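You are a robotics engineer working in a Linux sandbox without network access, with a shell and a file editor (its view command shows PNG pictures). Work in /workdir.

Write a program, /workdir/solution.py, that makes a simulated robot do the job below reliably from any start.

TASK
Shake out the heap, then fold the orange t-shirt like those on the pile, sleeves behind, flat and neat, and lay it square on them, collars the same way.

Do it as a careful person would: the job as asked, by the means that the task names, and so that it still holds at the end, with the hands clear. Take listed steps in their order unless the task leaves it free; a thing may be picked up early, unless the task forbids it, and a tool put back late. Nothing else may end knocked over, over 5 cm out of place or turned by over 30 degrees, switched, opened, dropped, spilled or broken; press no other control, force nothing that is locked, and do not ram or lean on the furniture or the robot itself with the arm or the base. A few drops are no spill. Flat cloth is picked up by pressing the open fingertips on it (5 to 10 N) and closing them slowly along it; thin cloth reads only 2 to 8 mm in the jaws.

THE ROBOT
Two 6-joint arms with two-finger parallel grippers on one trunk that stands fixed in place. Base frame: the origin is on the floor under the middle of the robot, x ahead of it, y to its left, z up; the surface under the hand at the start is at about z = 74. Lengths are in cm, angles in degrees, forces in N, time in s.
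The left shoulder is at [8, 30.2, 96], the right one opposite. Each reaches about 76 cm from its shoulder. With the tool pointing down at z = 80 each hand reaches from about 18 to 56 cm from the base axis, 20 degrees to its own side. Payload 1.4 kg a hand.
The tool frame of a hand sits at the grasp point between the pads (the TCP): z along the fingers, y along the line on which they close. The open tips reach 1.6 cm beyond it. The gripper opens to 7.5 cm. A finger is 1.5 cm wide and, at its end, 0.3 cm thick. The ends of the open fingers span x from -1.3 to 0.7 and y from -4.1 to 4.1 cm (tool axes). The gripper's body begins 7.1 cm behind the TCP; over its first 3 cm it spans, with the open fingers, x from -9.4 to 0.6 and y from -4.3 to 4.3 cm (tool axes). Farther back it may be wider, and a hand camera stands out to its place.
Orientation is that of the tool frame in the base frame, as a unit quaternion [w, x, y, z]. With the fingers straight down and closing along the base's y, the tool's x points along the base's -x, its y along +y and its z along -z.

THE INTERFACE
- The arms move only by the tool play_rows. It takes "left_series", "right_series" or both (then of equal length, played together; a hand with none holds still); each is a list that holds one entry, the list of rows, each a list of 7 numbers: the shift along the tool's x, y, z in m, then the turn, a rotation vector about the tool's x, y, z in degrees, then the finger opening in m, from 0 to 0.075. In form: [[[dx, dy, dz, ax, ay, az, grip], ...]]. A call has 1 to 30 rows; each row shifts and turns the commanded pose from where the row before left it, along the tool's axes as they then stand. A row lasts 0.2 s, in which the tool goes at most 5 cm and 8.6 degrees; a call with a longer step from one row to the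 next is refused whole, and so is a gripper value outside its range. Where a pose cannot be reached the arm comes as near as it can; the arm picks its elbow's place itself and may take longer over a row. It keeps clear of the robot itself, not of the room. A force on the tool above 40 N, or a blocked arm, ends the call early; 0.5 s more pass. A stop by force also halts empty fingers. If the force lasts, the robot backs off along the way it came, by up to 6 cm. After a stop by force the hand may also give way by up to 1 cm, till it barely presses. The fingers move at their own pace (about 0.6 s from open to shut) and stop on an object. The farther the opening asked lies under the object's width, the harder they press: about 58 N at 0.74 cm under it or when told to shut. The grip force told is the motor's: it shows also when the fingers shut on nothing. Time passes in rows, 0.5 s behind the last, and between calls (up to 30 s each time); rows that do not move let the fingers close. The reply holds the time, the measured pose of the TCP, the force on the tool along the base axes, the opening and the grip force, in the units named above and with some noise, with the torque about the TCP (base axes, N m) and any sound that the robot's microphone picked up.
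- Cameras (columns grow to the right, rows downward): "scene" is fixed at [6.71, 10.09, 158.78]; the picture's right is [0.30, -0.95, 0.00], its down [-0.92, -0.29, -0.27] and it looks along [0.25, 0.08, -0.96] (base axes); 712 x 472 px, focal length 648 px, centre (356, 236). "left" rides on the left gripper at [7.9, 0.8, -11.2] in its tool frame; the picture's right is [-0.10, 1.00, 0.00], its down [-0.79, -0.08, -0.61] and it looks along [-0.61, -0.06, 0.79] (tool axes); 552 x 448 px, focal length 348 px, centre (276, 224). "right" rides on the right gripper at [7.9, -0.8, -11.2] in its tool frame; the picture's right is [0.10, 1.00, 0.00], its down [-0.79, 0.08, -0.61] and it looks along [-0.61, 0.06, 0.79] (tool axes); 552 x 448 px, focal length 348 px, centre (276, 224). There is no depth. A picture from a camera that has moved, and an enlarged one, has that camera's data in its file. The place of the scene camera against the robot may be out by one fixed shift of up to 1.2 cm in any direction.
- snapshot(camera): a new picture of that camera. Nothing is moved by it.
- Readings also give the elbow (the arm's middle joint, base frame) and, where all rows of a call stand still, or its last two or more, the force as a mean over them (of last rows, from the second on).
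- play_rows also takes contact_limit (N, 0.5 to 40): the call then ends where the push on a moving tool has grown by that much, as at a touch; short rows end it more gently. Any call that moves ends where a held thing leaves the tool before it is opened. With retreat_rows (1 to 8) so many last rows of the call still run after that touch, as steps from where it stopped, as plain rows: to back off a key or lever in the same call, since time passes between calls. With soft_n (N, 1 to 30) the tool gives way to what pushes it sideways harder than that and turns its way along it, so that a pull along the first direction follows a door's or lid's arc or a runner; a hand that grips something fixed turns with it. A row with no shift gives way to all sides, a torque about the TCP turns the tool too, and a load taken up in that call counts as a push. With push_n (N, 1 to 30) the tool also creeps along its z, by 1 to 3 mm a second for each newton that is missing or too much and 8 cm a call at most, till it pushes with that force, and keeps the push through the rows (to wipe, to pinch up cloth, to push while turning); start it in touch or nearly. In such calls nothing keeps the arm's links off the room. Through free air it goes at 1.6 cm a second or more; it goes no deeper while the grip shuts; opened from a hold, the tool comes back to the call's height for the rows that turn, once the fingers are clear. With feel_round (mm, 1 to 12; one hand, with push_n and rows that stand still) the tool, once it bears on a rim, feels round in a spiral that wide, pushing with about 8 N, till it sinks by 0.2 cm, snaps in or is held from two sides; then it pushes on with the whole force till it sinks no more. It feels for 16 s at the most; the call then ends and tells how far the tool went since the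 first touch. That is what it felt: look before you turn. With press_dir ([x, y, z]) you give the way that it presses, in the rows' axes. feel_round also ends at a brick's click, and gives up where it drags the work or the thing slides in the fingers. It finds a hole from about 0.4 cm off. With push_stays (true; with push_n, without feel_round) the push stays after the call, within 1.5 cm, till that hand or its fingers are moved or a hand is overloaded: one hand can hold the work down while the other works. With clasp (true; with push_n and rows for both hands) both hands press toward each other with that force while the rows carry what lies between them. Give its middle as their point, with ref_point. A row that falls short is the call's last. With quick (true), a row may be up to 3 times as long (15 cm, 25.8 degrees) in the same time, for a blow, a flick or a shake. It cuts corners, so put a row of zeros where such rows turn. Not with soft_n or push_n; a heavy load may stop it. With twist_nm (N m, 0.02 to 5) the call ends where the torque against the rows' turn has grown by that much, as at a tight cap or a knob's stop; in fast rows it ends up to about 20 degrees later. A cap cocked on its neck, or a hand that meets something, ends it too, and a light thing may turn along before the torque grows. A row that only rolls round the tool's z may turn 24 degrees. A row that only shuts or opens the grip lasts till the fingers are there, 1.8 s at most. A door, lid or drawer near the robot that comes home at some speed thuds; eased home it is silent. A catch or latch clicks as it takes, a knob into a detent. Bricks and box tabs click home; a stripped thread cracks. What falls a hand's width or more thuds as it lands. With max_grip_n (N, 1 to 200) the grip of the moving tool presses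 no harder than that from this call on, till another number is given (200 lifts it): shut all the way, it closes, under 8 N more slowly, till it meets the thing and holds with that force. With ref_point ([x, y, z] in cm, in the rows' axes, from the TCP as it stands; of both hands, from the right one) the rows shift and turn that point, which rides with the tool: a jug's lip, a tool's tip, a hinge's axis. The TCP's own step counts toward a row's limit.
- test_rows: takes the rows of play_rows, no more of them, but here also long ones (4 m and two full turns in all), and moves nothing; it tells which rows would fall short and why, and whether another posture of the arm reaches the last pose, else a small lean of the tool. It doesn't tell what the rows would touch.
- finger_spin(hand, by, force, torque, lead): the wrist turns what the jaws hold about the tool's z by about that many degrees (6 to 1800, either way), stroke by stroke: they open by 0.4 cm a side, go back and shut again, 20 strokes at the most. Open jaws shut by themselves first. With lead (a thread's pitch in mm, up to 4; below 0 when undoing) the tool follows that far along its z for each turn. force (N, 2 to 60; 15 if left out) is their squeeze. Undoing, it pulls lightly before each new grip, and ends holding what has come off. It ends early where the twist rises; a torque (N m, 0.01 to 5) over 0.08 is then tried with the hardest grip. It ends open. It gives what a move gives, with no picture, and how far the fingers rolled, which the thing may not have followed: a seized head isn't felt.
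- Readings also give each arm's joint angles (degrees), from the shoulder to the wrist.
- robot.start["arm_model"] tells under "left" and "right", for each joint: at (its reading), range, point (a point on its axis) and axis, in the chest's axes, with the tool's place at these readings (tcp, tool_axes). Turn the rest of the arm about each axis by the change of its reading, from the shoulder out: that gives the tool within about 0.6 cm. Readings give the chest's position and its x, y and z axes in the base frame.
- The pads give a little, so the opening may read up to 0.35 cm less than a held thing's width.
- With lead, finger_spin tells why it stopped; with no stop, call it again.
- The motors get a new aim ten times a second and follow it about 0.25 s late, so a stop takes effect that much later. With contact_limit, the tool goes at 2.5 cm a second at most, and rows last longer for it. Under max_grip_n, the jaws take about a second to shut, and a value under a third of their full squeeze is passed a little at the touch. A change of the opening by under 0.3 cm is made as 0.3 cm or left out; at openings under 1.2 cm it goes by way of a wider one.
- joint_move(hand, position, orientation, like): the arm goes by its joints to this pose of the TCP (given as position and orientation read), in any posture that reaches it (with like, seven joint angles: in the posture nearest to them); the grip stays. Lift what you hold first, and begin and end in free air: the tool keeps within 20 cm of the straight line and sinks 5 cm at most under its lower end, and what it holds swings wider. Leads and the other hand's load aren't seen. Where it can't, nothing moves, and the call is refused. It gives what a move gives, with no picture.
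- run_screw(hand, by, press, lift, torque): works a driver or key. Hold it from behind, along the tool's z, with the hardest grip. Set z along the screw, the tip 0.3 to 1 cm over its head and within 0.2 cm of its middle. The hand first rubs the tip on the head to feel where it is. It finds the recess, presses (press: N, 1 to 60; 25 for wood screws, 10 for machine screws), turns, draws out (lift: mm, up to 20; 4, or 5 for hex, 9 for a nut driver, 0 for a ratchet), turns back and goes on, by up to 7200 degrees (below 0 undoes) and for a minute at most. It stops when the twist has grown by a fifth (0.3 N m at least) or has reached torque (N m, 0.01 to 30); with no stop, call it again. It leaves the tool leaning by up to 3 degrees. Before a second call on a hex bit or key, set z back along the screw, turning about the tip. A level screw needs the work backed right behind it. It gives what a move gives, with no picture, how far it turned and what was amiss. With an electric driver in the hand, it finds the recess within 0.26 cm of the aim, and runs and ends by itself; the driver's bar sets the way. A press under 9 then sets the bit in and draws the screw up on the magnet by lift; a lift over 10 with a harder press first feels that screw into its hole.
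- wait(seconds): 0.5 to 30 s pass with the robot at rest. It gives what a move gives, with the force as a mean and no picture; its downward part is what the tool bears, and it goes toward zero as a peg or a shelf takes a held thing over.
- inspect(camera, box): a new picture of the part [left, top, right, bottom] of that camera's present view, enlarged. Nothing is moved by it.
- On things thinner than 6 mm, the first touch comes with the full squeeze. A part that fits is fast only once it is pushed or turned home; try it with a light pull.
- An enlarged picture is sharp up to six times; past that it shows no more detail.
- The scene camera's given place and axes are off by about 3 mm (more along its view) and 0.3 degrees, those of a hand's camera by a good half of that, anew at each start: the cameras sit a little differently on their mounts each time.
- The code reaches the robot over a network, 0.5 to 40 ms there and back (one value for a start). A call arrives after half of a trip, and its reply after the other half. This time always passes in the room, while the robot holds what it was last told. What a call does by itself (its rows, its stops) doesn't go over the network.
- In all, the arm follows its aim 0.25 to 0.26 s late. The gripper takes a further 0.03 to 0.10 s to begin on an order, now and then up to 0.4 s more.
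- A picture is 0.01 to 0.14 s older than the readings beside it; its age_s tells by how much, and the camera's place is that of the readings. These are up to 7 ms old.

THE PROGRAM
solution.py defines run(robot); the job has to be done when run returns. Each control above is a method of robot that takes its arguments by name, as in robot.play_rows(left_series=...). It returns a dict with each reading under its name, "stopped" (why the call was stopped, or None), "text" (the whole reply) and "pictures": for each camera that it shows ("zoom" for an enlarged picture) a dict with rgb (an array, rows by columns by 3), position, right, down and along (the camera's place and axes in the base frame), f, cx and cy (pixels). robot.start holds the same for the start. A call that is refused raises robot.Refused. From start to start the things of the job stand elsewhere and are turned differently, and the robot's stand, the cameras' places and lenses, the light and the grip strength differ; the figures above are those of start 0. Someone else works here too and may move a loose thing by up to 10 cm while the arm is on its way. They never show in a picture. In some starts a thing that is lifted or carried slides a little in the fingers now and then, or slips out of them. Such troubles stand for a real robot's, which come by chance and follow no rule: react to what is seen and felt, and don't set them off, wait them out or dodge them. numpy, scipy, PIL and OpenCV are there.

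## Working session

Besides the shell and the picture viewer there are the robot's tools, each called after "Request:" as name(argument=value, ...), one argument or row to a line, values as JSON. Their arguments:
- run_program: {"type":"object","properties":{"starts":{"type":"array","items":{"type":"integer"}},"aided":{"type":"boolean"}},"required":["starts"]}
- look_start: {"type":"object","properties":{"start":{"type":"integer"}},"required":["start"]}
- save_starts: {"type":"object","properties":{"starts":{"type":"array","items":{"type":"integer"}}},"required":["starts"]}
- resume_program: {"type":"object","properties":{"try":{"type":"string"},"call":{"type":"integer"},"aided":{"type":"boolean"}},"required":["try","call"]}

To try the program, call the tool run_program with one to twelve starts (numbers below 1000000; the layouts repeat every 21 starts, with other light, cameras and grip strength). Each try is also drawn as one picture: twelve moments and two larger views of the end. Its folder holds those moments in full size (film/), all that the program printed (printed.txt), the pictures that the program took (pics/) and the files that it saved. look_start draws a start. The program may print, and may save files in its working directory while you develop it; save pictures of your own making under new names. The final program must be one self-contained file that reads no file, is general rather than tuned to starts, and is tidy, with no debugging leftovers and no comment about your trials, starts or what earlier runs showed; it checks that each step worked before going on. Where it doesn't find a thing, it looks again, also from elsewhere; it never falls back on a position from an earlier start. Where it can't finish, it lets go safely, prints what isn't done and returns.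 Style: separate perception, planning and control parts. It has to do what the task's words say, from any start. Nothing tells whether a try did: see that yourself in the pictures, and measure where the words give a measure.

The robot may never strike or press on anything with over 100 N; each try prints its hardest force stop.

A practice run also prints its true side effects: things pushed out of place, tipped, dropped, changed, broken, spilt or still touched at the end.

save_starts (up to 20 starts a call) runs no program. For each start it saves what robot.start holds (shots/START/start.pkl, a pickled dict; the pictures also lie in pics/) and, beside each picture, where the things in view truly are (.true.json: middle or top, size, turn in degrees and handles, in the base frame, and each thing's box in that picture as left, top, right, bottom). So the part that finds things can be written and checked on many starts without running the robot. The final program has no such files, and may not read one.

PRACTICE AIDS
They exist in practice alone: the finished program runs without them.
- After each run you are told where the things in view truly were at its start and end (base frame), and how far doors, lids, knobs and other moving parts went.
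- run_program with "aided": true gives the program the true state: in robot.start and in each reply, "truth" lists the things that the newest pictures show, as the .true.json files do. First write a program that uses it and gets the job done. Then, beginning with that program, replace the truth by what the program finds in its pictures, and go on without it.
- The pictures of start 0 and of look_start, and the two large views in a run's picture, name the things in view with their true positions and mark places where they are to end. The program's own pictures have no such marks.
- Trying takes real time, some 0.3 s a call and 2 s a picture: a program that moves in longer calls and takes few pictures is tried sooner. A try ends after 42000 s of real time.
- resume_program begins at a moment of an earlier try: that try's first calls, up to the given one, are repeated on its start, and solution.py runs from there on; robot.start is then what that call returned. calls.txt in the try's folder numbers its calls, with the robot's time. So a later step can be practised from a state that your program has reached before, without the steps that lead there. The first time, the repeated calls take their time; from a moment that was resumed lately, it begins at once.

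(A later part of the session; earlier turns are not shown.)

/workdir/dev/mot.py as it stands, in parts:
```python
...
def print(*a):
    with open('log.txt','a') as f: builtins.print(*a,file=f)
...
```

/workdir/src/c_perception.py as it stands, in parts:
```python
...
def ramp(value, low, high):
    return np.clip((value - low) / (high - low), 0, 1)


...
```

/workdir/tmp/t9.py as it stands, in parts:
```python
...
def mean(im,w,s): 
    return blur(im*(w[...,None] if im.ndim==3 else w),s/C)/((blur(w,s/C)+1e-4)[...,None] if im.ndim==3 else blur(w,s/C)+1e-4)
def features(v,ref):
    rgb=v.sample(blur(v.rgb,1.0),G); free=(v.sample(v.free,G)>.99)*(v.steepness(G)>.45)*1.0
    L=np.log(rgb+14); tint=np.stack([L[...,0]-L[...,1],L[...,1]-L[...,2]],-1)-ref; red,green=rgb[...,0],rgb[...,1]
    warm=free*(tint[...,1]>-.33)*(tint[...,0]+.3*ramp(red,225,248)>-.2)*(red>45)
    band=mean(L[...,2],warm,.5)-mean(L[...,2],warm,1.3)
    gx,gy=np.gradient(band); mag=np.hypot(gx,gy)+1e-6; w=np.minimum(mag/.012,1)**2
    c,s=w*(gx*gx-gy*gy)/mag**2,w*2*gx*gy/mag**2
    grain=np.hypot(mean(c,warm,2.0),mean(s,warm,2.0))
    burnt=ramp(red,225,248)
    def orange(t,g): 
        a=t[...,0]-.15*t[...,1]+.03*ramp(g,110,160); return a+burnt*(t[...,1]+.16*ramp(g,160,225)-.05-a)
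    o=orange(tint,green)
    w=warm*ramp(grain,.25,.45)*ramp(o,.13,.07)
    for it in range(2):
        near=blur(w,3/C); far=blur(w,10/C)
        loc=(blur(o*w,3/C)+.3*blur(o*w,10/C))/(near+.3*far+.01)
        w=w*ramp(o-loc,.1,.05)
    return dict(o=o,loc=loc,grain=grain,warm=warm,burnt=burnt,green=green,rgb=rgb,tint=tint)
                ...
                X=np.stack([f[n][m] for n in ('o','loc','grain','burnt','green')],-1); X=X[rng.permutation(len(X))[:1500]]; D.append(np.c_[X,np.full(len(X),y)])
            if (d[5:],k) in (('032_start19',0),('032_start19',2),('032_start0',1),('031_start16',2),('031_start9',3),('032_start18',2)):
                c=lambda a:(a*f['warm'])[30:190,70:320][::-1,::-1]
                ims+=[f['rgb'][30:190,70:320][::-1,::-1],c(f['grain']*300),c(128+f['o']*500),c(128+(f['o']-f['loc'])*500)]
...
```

View /workdir/tmp/m.png

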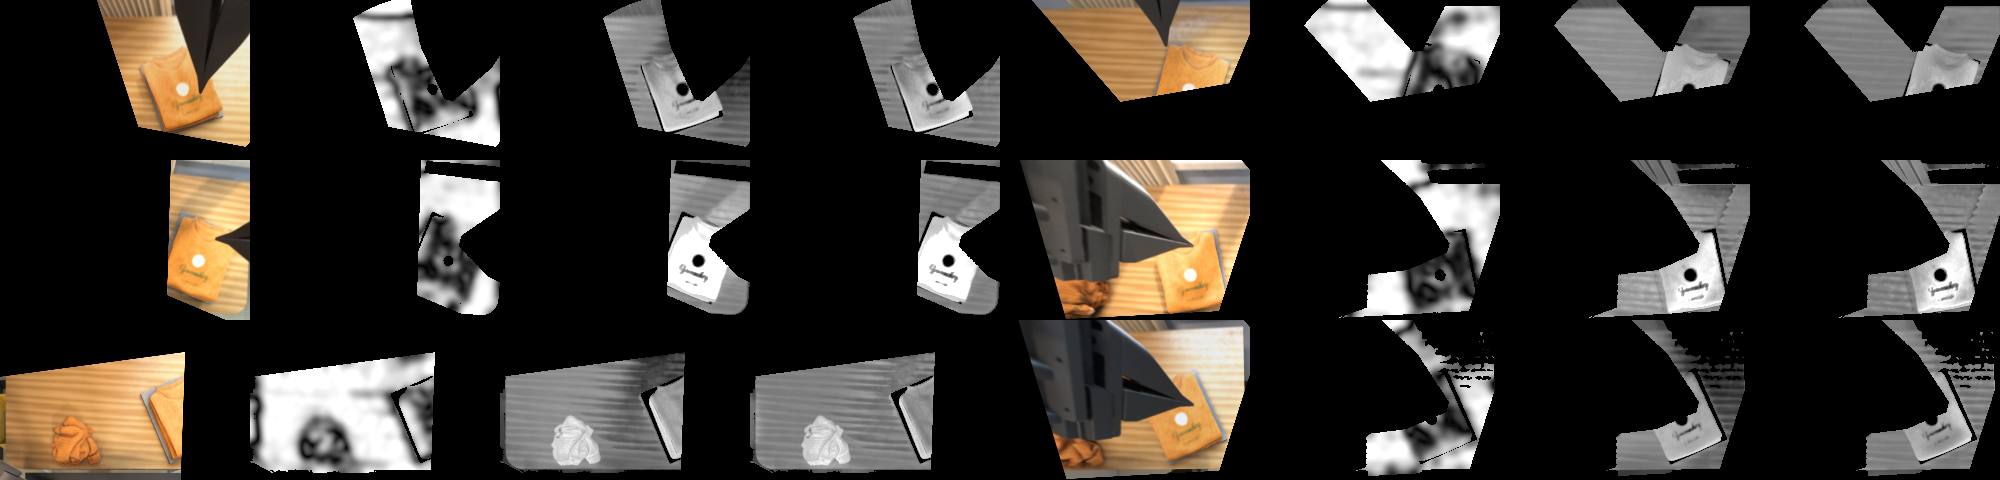

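```bash
cd /workdir && python3 - <<'E'
s=open('tmp/t9.py').read()
s=s.replace("ramp(grain,.25,.45)","ramp(grain,.6,.85)").replace("ramp(o,.13,.07)","ramp(o,.17,.11)")
a=s.index("            if (d[5:],k)"); b=s.index("                c=lambda")
s=s[:a]+'''            e=f['o']-f['loc']; miss=(e[clo&ok]<.07).mean() if (clo&ok).sum()>200 else 0; fa=(e[tab&ok]>.07).mean() if (tab&ok).sum()>200 else 0
            if miss>.12 or fa>.03: print(d[5:],k,r['camera'],r['zoom'],round(miss,2),round(fa,3),np.round(r['wood']*100) if r['wood'] is not None else None)
            if (miss>.12 or fa>.03) and len(ims)<48:
'''+s[b:]
open('tmp/t9.py','w').write(s)
E
rm -f tmp/m.png; python3 tmp/t9.py
```

```text
031_start0 3 right False 0.25 0.0 [25. 42.]
031_start0 5 right False 0.22 0.0 [25. 42.]
031_start1 0 scene False 0.24 0.0 [25. 39.]
031_start1 2 right False 0.18 0.0 [29. 43.]
031_start1 5 right True 0.15 0.0 [29. 43.]
031_start16 2 right False 0.61 0.0 [28. 44.]
031_start16 4 right True 0.2 0.0 [28. 44.]
031_start18 0 scene False 0.97 0.0 [30. 47.]
031_start18 1 scene True 0.25 0.0 [30. 47.]
031_start18 2 right False 0.48 0.0 [29. 45.]
031_start18 3 right True 0.27 0.0 [29. 45.]
031_start19 0 scene False 0.41 0.001 [30. 47.]
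031_start19 2 right False 0.79 0.0 [24. 39.]
031_start26 3 right True 0.2 0.0 [23. 40.]
031_start26 4 right False 0.17 0.001 [23. 40.]
031_start26 5 right True 0.18 0.0 [23. 40.]
031_start3 1 right False 0.42 0.001 [22. 36.]
031_start3 2 right False 0.52 0.0 [22. 36.]
031_start3 3 right True 0.56 0.0 [22. 36.]
031_start9 0 scene False 0.44 0.0 [22. 39.]
031_start9 1 scene True 0.38 0 [22. 39.]
031_start9 5 right False 0.64 0.0 [26. 40.]
032_start0 1 right False 0.17 0.0 [20. 35.]
032_start0 2 right True 0.17 0.0 [20. 35.]
032_start1 0 scene False 0.25 0.0 [25. 39.]
032_start1 3 right True 0.0 0.044 [25. 37.]
032_start1 4 right False 0.16 0.0 [25. 37.]
032_start1 5 right True 0.13 0.0 [25. 37.]
032_start10 1 right False 0.14 0.0 [25. 45.]
032_start18 0 scene False 0.97 0.0 [30. 47.]
032_start18 1 scene True 0.23 0.0 [30. 47.]
032_start18 5 right False 0.22 0.0 [28. 39.]
032_start19 0 scene False 0.4 0.001 [30. 47.]
032_start19 2 right False 0.13 0.0 [26. 43.]
032_start19 4 right False 0.55 0.0 [26. 43.]
032_start3 1 right False 0.28 0.0 [20. 33.]
032_start3 2 right True 0.43 0.0 [20. 33.]
032_start3 3 right False 0.33 0.138 [20. 33.]
032_start9 0 scene False 0.44 0.0 [22. 39.]
032_start9 1 scene True 0.37 0 [22. 39.]
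abs miss cloth 0.178 false cloth 0.0388 [1.0, -0.069] 33
loc miss cloth 0.144 false cloth 0.0094 [1.0, -1.026, -0.047] 47
grain miss cloth 0.093 false cloth 0.0402 [1.0, -0.509, 0.235] 21
both miss cloth 0.094 false cloth 0.0328 [1.0, -0.817, -0.346, 0.152] 28
all miss cloth 0.090 false cloth 0.0308 [1.0, -0.593, -0.293, -0.02, 0.09, 0.101] 32
```

View /workdir/tmp/m.png

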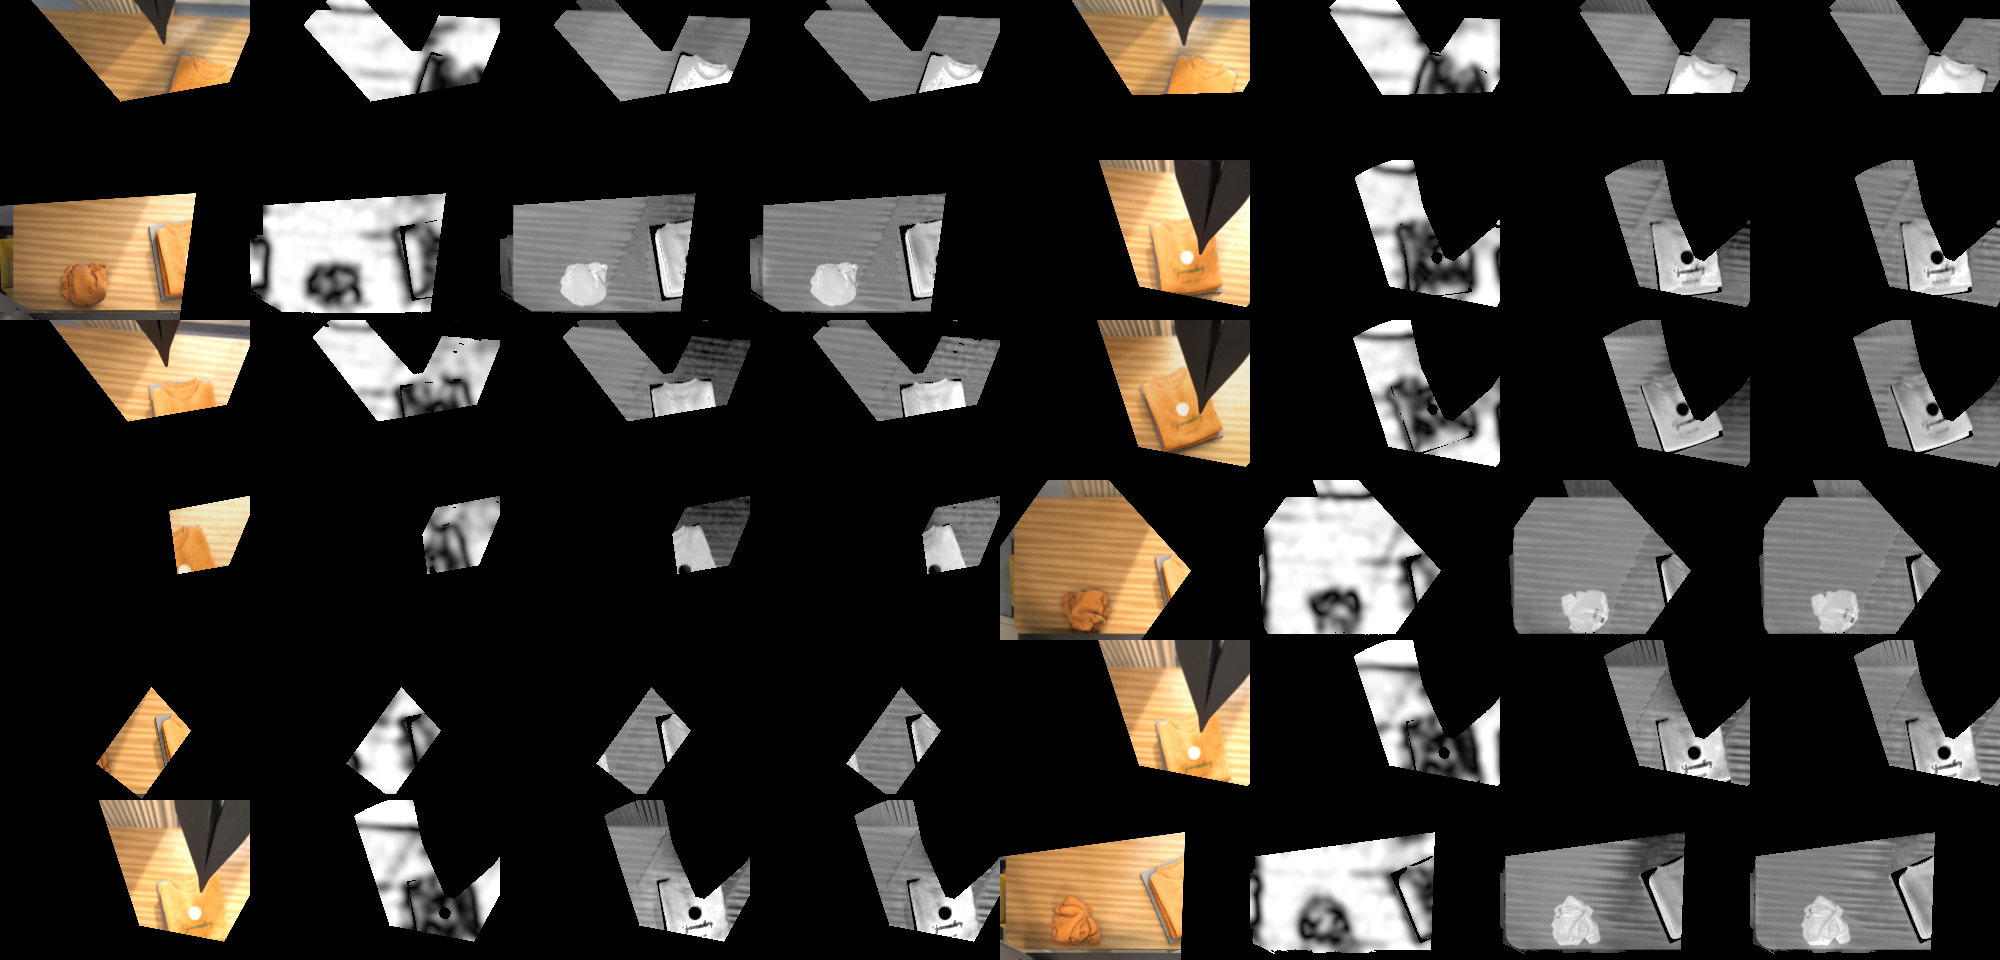

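```bash
cd /workdir && ls && cat src/a_head.py src/b_kinematics.py
```

```text
build.py
dev
pics
runs
shots
solution.py
src
start0
tmp
"""Shake out a heaped t-shirt, fold it like those on the pile and lay it on them.

Lengths are in cm, angles in degrees and forces in N, all in the robot's base frame.
"""
from collections import namedtuple

import cv2
import numpy as np
from scipy import ndimage
from scipy.optimize import least_squares, minimize
from scipy.spatial.transform import Rotation

LEFT, RIGHT = "left", "right"
SIDES = (LEFT, RIGHT)
SIGN = {LEFT: 1.0, RIGHT: -1.0}
OTHER = {LEFT: RIGHT, RIGHT: LEFT}
UP = np.array([0.0, 0.0, 1.0])

TABLE = 74.0
BOARD_SIZE = np.array([38.0, 31.0])
BOARD_TOP = 75.0
FOLDED_SIZE = np.array([37.2, 28.6])
PILE_TOP = 78.9
HEM_WIDTH = 46.4
SHIRT_LENGTH = 67.5


class Trouble(Exception):
    """A step did not work out."""


def vec(*values):
    return np.array(values, float)


def wrap(angle):
    return (angle + 180) % 360 - 180


def norm(v):
    return np.linalg.norm(v, axis=-1)


def unit(v):
    return v / np.maximum(norm(v), 1e-9)[..., None]


def bearing(v):
    return np.degrees(np.arctan2(v[..., 1], v[..., 0]))


def towards(angle):
    return vec(np.cos(np.radians(angle)), np.sin(np.radians(angle)))


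def at_height(spots, height):
    spots = np.asarray(spots, float)[..., :2]
    return np.concatenate([spots, np.full(spots.shape[:-1] + (1,), height)], -1)


def turn(axis, angle):
    """Rotation matrices about a coordinate axis."""
    a = np.radians(np.asarray(angle, float))
    i, j = (axis + 1) % 3, (axis + 2) % 3
    m = np.zeros(a.shape + (3, 3))
    m[..., axis, axis] = 1
    m[..., i, i] = m[..., j, j] = np.cos(a)
    m[..., j, i], m[..., i, j] = np.sin(a), -np.sin(a)
    return m


def angle_between(a, b):
    return np.degrees(np.arccos(np.clip(((a * b).sum((-1, -2)) - 1) / 2, -1, 1)))


class Place(namedtuple("Place", "origin heading")):
    """A frame on the table top: u runs along the heading, v to its left."""

    @property
    def axes(self):
        return np.stack([towards(self.heading), towards(self.heading + 90)])

    def spot(self, u, v=0.0):
        return self.origin + vec(u, v) @ self.axes

    def local(self, spots):
        return (np.asarray(spots)[..., :2] - self.origin) @ self.axes.T

    def moved(self, u=0.0, v=0.0, angle=0.0):
        return Place(self.spot(u, v), self.heading + angle)

    def outside(self, spots, size):
        """Signed distance from a rectangle of this size round the origin."""
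        return (np.abs(self.local(spots)) - np.asarray(size) / 2).max(-1)
# ------------------------------------------------------------------ kinematics

TIP = 1.6
JOINT_RANGE = np.array([[-148, 173], [-88, 118], [2, 175], [-88, 88], [2, 178], [-118, 118]], float)
JOINT_GIVE = vec(0.72, 0.75, 0.7, 2.8, 4.5, 5.0)  # degrees per N m
JOINT_DRAG = vec(0.2, 1.0, 0.8, 0.7, 0.5, 0.5)  # degrees lost to friction
UPPER_ARM, FOREARM, WRIST_LINK = 26.4, np.hypot(24.5, 6.0), 7.4
FOREARM_BEND = np.degrees(np.arctan2(6.0, 24.5))
WRIST_TO_TCP = vec(4.4, 0.0, 16.63)
LEVEL_TOOL = np.array([[0, 0, 1], [0, 1, 0], [-1, 0, 0]], float)
# Balls (x, y, z, radius in the tool frame) that stand for the hand against fixed things and against the other arm.
HAND_HULL = np.array([[7.9, 0, -11.2, 3.2], [0, 3.8, 1, 1], [0, -3.8, 1, 1], [-1, 3.8, -7, 1.8], [-1, -3.8, -7, 1.8],
                      [-8, 3.5, -8, 1.8], [-8, -3.5, -8, 1.8], [-4.4, 0, -14, 3.8]])
HAND_BALLS = np.array([[9, 0, -12.5, 1], [0, 5, -0.8, 1], [0, -5, -0.8, 1], [-0.5, 5, -7.6, 1], [-0.5, -5, -7.6, 1],
                       [-9.7, 3.9, -6.1, 1.1], [-9.7, -3.9, -6.1, 1.1], [-4.4, 0, -11, 2], [-4.4, 0, -16, 3.4],
                       [3, 0, -11, 0.5]])
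ARM_RADII = np.concatenate([HAND_BALLS[:, 3], [3.5, 6.2, 5, 4, 3.5, 5.1, 5, 5, 5, 5]])


def tool_frame(yaw, pitch, roll=0.0):
    """Tool axes as columns; a pitch of 90 points the fingers straight down."""
    return turn(2, yaw) @ turn(1, pitch) @ LEVEL_TOOL @ turn(2, roll)


def yaw_of(frame):
    return bearing(frame[..., :2, 1]) - 90


def shoulder(side):
    return vec(6.0, 30.0 * SIGN[side], 96.0)


def heading_of(side, point):
    return bearing(np.asarray(point)[..., :2] - shoulder(side)[:2])


def radius_of(side, point):
    return norm(np.asarray(point)[..., :2] - shoulder(side)[:2])


def in_tool(point, frame, offsets):
    return point[..., None, :] + offsets @ np.swapaxes(frame, -1, -2)


def arm_chain(side, q):
    """Shoulder, elbow, wrist, hand and TCP positions and the tool frame for joint angles q."""
    s = -SIGN[side]
    yaw = turn(2, s * q[..., 0])
    root = shoulder(side) + yaw @ vec(2, 0, 0)
    elbow = root + yaw @ turn(1, q[..., 1]) @ vec(0, 0, UPPER_ARM)
    wrist = elbow + yaw @ turn(1, q[..., 1] + q[..., 2] - 90) @ vec(24.5, 0, 6)
    link = yaw @ turn(1, q[..., 1] + q[..., 2] + q[..., 3] - 90)
    hand = wrist + link @ vec(WRIST_LINK, 0, 0)
    frame = link @ turn(2, -s * (q[..., 4] - 90)) @ turn(0, s * q[..., 5]) @ LEVEL_TOOL
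    return np.stack([root, elbow, wrist, hand, hand + frame @ WRIST_TO_TCP], -2), frame


def solve_arm(side, point, frame):
    """Joint angles for a tool pose, and how much farther the arm could stretch."""
    s = -SIGN[side]
    hand = point - frame @ WRIST_TO_TCP - shoulder(side)
    yaw = bearing(hand)
    m = turn(2, -yaw) @ frame @ LEVEL_TOOL.T
    pitch = np.degrees(np.arctan2(-m[..., 2, 0], m[..., 0, 0]))
    swing = np.degrees(np.arcsin(np.clip(m[..., 1, 0], -1, 1)))
    m = turn(2, -swing) @ turn(1, -pitch) @ m
    roll = np.degrees(np.arctan2(m[..., 2, 1], m[..., 1, 1]))
    out = norm(hand[..., :2]) - 2 - WRIST_LINK * np.cos(np.radians(pitch))
    high = hand[..., 2] + WRIST_LINK * np.sin(np.radians(pitch))
    span = np.maximum(np.hypot(out, high), 1e-6)

    def corner(a, b, opposite):
        return np.degrees(np.arccos(np.clip((a ** 2 + b ** 2 - opposite ** 2) / (2 * a * b), -1, 1)))

    q2 = np.degrees(np.arctan2(out, high)) - corner(UPPER_ARM, span, FOREARM)
    q3 = 180 - corner(UPPER_ARM, FOREARM, span) + FOREARM_BEND
    q = np.stack([s * yaw, q2, q3, wrap(pitch - (q2 + q3 - 90)), 90 - s * swing, s * roll], -1)
    return q, UPPER_ARM + FOREARM - span


def margins(side, point, frame):
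    """Room left at each joint limit and to the robot's own body and the table; negative where there is none."""
    q, slack = solve_arm(side, point, frame)
    hull, radius = in_tool(point, frame, HAND_HULL[:, :3]), HAND_HULL[:, 3]
    beyond = np.abs(hull - vec(0, 0, 80.5)) - vec(16.5, 45, 2.5)
    plate = norm(np.maximum(beyond, 0)) + np.minimum(beyond.max(-1), 0) - radius
    off = hull - shoulder(side)
    off[..., 2] = np.maximum(off[..., 2] - 2, 0)
    post = norm(off) - radius - 6.5
    chain, _ = arm_chain(side, q)
    root, bone = chain[..., :1, :], chain[..., 1:2, :] - chain[..., :1, :]
    along = np.clip(((hull - root) * bone).sum(-1, keepdims=True) / UPPER_ARM ** 2, 0, 1)
    upper = norm(hull - root - along * bone) - radius - 4.5
    table = (hull[..., 2] - radius - TABLE)[..., [0, 3, 4, 5, 6, 7]] + vec(0.8, 0, 0, 0, 0, 0)
    gaps = np.stack([slack - 0.7, plate.min(-1) - 0.5, post.min(-1) - 0.5, upper.min(-1) - 0.5, table.min(-1) - 0.3], -1)
    return np.concatenate([np.minimum(q - JOINT_RANGE[:, 0], JOINT_RANGE[:, 1] - q) - 4, 3 * gaps], -1)


def reachable(side, point, frame):
    return margins(side, point, frame).min(-1) > -0.5


def fit_frames(side, points, frames):
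    """Turn each frame as little as it takes to make its point reachable."""
    nudges = np.stack([turn(axis, 1.0) for axis in range(3)])
    for _ in range(30):
        now = margins(side, points, frames)
        short = np.maximum(-now, 0)
        if short.max() < 0.2:
            break
        slope = margins(side, points[:, None], nudges @ frames[:, None]) - now[:, None]
        slope = np.clip(slope, -4, 4) * (short > 0)[:, None]
        step = np.linalg.solve(slope @ np.swapaxes(slope, 1, 2) + 0.01 * np.eye(3), slope @ short[..., None])[..., 0]
        step *= np.minimum(1, 8 / np.maximum(norm(step), 1e-9))[:, None]
        frames = Rotation.from_rotvec(step, degrees=True).as_matrix() @ frames
    return frames


def fit_frame(side, point, frame):
    return fit_frames(side, np.asarray(point, float)[None], frame[None])[0]


def arm_balls(side, point, frame):
    q, _ = solve_arm(side, point, frame)
    chain, _ = arm_chain(side, q)
    root, elbow, wrist = (chain[..., k:k + 1, :] for k in range(3))
    link = turn(2, -SIGN[side] * q[..., 0]) @ turn(1, q[..., 1] + q[..., 2] + q[..., 3] - 90)
    part = np.linspace(0, 1, 5)[:, None]
    return np.concatenate([in_tool(point, frame, HAND_BALLS[:, :3]), wrist + (link @ vec(7.9, 0, 6.7))[..., None, :],
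                           elbow + part * (wrist - elbow), root + part[:4] * (elbow - root)], -2)


def clearance(left, right):
    """Gap between the two arms, each given as (TCP, frame)."""
    a, b = arm_balls(LEFT, *left), arm_balls(RIGHT, *right)
    return (norm(a[..., :, None, :] - b[..., None, :, :]) - ARM_RADII[:, None] - ARM_RADII).min((-1, -2))


def braced(side, point, frame, push):
    """The pose to command so that the soft arm rests at (point, frame) while its tool pushes with that force."""
    q, _ = solve_arm(side, point, frame)
    moved = arm_chain(side, q + 0.01 * np.eye(6))[0][:, -1] - arm_chain(side, q)[0][-1]
    torque = moved @ push / np.radians(1.0)
    chain, frame = arm_chain(side, q + JOINT_GIVE * torque + JOINT_DRAG * np.tanh(torque / 0.2))
    return chain[-1], frame
```

```bash
cd /workdir && cat src/c_perception.py
```

```text
# ------------------------------------------------------------------ perception

CELL = 0.25
GRID = np.stack(np.meshgrid(np.arange(0, 105, CELL), np.arange(-100, 70, CELL), indexing="ij"), -1)
WORK_AREA = np.stack(np.mgrid[27:80, -55:48], -1).astype(float)
USUAL_WOOD = vec(0.26, 0.42)
FINGER_OUTLINE = np.array([[0.9, -0.2, 2.1], [0.9, 0.7, 2.1], [-1.4, -0.2, 2.1], [-1.4, 0.7, 2.1],
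                           [0.9, -0.2, -7.5], [0.9, 3.0, -7.5], [0.9, 2.9, -4.0], [-3.0, 2.9, -4.0]])
PALM_OUTLINE = np.array([[x, y, z] for x in (-6.0, 1.2) for y in (-5.3, 5.3) for z in (-6.9, -10.0)])


def blur(image, sigma):
    return cv2.GaussianBlur(image.astype(np.float32), (0, 0), sigma)


def ramp(value, low, high):
    return np.clip((value - low) / (high - low), 0, 1)


def disc(radius):
    size = 2 * int(round(radius / CELL)) + 1
    return cv2.getStructuringElement(cv2.MORPH_ELLIPSE, (size, size))


def glare(rays):
    """How much a ray's slant toward the light behind the table may wash colours out (0 to 1)."""
    return ramp(rays[..., 0] / np.maximum(-rays[..., 2], 1e-6), 0.3, 0.75)


class View:
    """One picture with its camera, and for each pixel how much it looks like cloth, wood or neither."""

    def __init__(self, picture, hand=None, wood_colour=None):
        self.origin = vec(*picture["position"])
        self.axes = np.array([picture["right"], picture["down"], picture["along"]], float)
        self.focal, self.centre = picture["f"], vec(picture["cx"], picture["cy"]) - 0.5
        self.hand = hand
        self.rgb = blur(np.asarray(picture["rgb"]), 0.9)
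        self.free = np.ones(self.rgb.shape[:2], np.float32)
        if hand is not None:
            self._hide_gripper(*hand)
        red, green, blue = np.moveaxis(np.log(self.rgb + 14), -1, 0)
        self.shade, self.tint = green, np.stack([red - green, green - blue], -1)
        self.wood_colour = self._find_wood_colour() if wood_colour is None else wood_colour
        self._classify(USUAL_WOOD if self.wood_colour is None else self.wood_colour)

    def _hide_gripper(self, point, frame, gap):
        fingers = [(FINGER_OUTLINE + vec(0, gap / 2, 0)) * vec(1, sign, 1) for sign in (1, -1)]
        for outline in fingers + [PALM_OUTLINE]:
            pixels = np.clip(self.project(in_tool(point, frame, outline)), -2e4, 2e4)
            cv2.fillConvexPoly(self.free, cv2.convexHull(pixels.astype(np.int32)), 0)

    def _find_wood_colour(self):
        """The table's tint under this camera's cast: the least red of the warm colours in the work area."""
        points = at_height(WORK_AREA, TABLE)
        rgb, tint = self.sample(self.rgb, points), self.sample(self.tint, points)
        tint = tint[(self.sample(self.free, points) > 0.9) & (self.steepness(points) > 0.6) & (rgb[..., 0] < 235)
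                    & (rgb[..., 1] > 50) & (tint[..., 0] > 0.11) & (tint[..., 1] > 0.22)]
        if len(tint) < 200:
            return None
        return np.median(tint[tint[:, 0] < np.percentile(tint[:, 0], 20) + 0.1], 0)

    def _classify(self, wood_colour):
        """Cloth is redder than wood; where the red is burnt out, it is still the yellower of the two."""
        red, green = self.rgb[..., 0], self.rgb[..., 1]
        reddish, yellowish = np.moveaxis(self.tint - wood_colour.astype(np.float32), -1, 0)
        self.burnt = ramp(red, 225, 248)
        by_red = ramp(reddish - 0.15 * yellowish + 0.03 * ramp(green, 110, 160), 0.07, 0.14)
        by_yellow = ramp(yellowish + 0.16 * ramp(green, 160, 225), 0.11, 0.2)
        orange = by_red + self.burnt * (by_yellow - by_red)
        warm = ramp(np.minimum(reddish + 0.3 * self.burnt + 0.14, yellowish + 0.24), -0.03, 0.03)
        legible = self.free * ramp(red, 25, 45) * ramp(green, 240, 195)
        self.cloth, self.wood, self.grey = legible * warm * orange, legible * warm * (1 - orange), legible * (1 - warm)
        self.ink = legible * ramp(reddish, -0.1, -0.25) * ramp(yellowish, -0.2, -0.1) * (1 - self.burnt)

    def burnt_box(self):
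        """The part of the picture in which the work area is overexposed, if there is much of it."""
        points = at_height(WORK_AREA, TABLE)
        burnt = (self.sample(self.free * (self.rgb[..., 1] > 190) * self.burnt, points) > 0.5) & (self.steepness(points) > 0.65)
        if burnt.sum() < 250:
            return None
        low, high = np.percentile(self.project(points[burnt]), [1, 99], axis=0)
        size = vec(*self.free.shape[::-1])
        half = np.maximum((high - low) / 2 + 10, size / 6)
        return [int(edge) for edge in np.clip([(low + high) / 2 - half, (low + high) / 2 + half], 0, size).ravel()]

    def project(self, points):
        local = (points - self.origin) @ self.axes.T
        return self.centre + self.focal * local[..., :2] / np.maximum(local[..., 2:], 0.1)

    def sample(self, image, points):
        """The image's values at a 2-D array of points; 0 outside the picture."""
        pixels = self.project(points).astype(np.float32)
        return cv2.remap(image.astype(np.float32, copy=False), pixels, None, cv2.INTER_LINEAR)

    def through(self, points, height):
        """Where the rays to these points cross another height."""
        rays = points - self.origin
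        return self.origin + rays * ((height - self.origin[2]) / rays[..., 2:])

    def steepness(self, points):
        return -unit(points - self.origin)[..., 2]

    def evidence(self, points):
        """Cloth, wood and grey at a 2-D array of points, each weighted by how far this view can be trusted there."""
        trust = ramp(self.steepness(points), 0.5, 0.75) * (1.0 if self.hand is None else 0.4)
        pale = trust * (1 - 0.8 * glare(points - self.origin))
        return np.array([trust * self.sample(self.cloth, points), pale * self.sample(self.wood, points),
                         pale * self.sample(self.grey, points)])

    def off_pile(self, points, pile, size, low, high):
        """How far the rays to these points pass by a block on the pile's place."""
        return np.min([pile.outside(self.through(points, height), size) for height in np.linspace(low, high, 3)], 0)


def pile_misfit(samples, pile, softness):
    """How badly a pile at this place explains the sampled colours."""
    total = 0.0
    for view, points, cloth, wood, grey in samples:
        shirts = ramp(view.off_pile(points, pile, FOLDED_SIZE + 0.2, BOARD_TOP + 0.7, PILE_TOP - 0.6), softness, -softness)
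        board = ramp(view.off_pile(points, pile, BOARD_SIZE, TABLE, BOARD_TOP), softness, -softness) * (1 - shirts)
        total += shirts @ (wood - cloth) + board @ (wood - 0.5 * grey)
    return total


def cloth_vote(views, points):
    """From 1 where the views agree on cloth to -1 where they agree on wood; 0 where neither is seen."""
    cloth, wood, _ = sum(view.evidence(points) for view in views)
    return (cloth - wood) / (cloth + wood + 0.05)


def pile_candidates(views):
    """The best rough place for a rectangle of the pile's size, and the best one that lies across it."""
    points = at_height(GRID[::4, ::4], PILE_TOP - 1)
    score = cloth_vote(views, points).astype(np.float32)
    offsets = np.stack(np.mgrid[-30:31, -30:31], -1)
    found = []
    for heading in range(-90, 90, 6):
        gap = Place(vec(0, 0), heading).outside(offsets, FOLDED_SIZE)
        match = cv2.filter2D(score, -1, (gap < -0.5) - 0.4 * ((gap > 1) & (gap < 5)), borderType=cv2.BORDER_CONSTANT)
        found.append((match.max(), Place(points.reshape(-1, 3)[match.argmax(), :2], heading)))
    best = max(found, key=lambda item: item[0])[1]
    across = [item for item in found if abs(wrap(2 * (item[1].heading - best.heading))) > 130]
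    return [best, max(across, key=lambda item: item[0])[1]]


def fit_pile(views, pile):
    """Refine the pile's place."""
    for reach, softness, stride in ((8, 2.0, 4), (4.5, 0.5, 2)):
        points = at_height(GRID[::stride, ::stride], PILE_TOP - 2)
        points = points[np.abs(pile.outside(points, FOLDED_SIZE + 2)) < reach][None]
        samples = []
        for view in views:
            colours = view.evidence(points)[:, 0]
            seen = colours.sum(0) > 0.02
            samples.append((view, points[0, seen], *colours[:, seen]))
        simplex = softness * np.vstack([np.zeros(3), np.diag([1.0, 1.0, 3.0])])
        fit = minimize(lambda p: pile_misfit(samples, pile.moved(*p), softness) + 0.02 * p @ p, np.zeros(3),
                       method="Nelder-Mead", options={"initial_simplex": simplex, "xatol": 0.05, "fatol": 0.5})
        pile = pile.moved(*fit.x)
    return pile


def lettering(views, pile):
    """How much the tint varies where the pile's print would be."""
    points = at_height([[pile.spot(u, v) for v in np.arange(-7, 7, 0.3)] for u in np.arange(-11, -4, 0.3)], PILE_TOP)
    spreads, weights = [], []
    for view in views:
        seen = view.sample(view.cloth + view.wood, points) > 0.5
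        spreads.append(np.abs(np.diff(view.sample(view.tint[..., 0], points)[::3], axis=0))[seen[:-3:3] & seen[3::3]].sum())
        weights.append(seen.sum() / 3)
    return sum(spreads) / (sum(weights) + 1)


def find_pile(views, guess=None):
    """The pile's place, heading toward its collars, and how much of its rim was seen to fit (0 to 1)."""
    points = GRID[::2, ::2]
    fits = []
    for start in [guess] if guess else pile_candidates(views):
        pile = fit_pile(views, start)
        rim = at_height(points[np.abs(pile.outside(points, FOLDED_SIZE) + 2.5) < 1], PILE_TOP)
        round_it = at_height(points[np.abs(pile.outside(points, BOARD_SIZE) - 3) < 1], TABLE)
        fits.append(((cloth_vote(views, rim[None]) > 0).mean() * (cloth_vote(views, round_it[None]) < -0.2).mean() ** 0.5, pile))
    quality, pile = max(fits, key=lambda fit: fit[0])
    if guess is None:
        note("lettering", 100 * lettering(views, pile), 100 * lettering(views, pile.moved(angle=180)))
        pile = pile.moved(angle=180 * (lettering(views, pile.moved(angle=180)) > 1.5 * lettering(views, pile)))
    return Place(pile.origin, wrap(pile.heading)), quality
```

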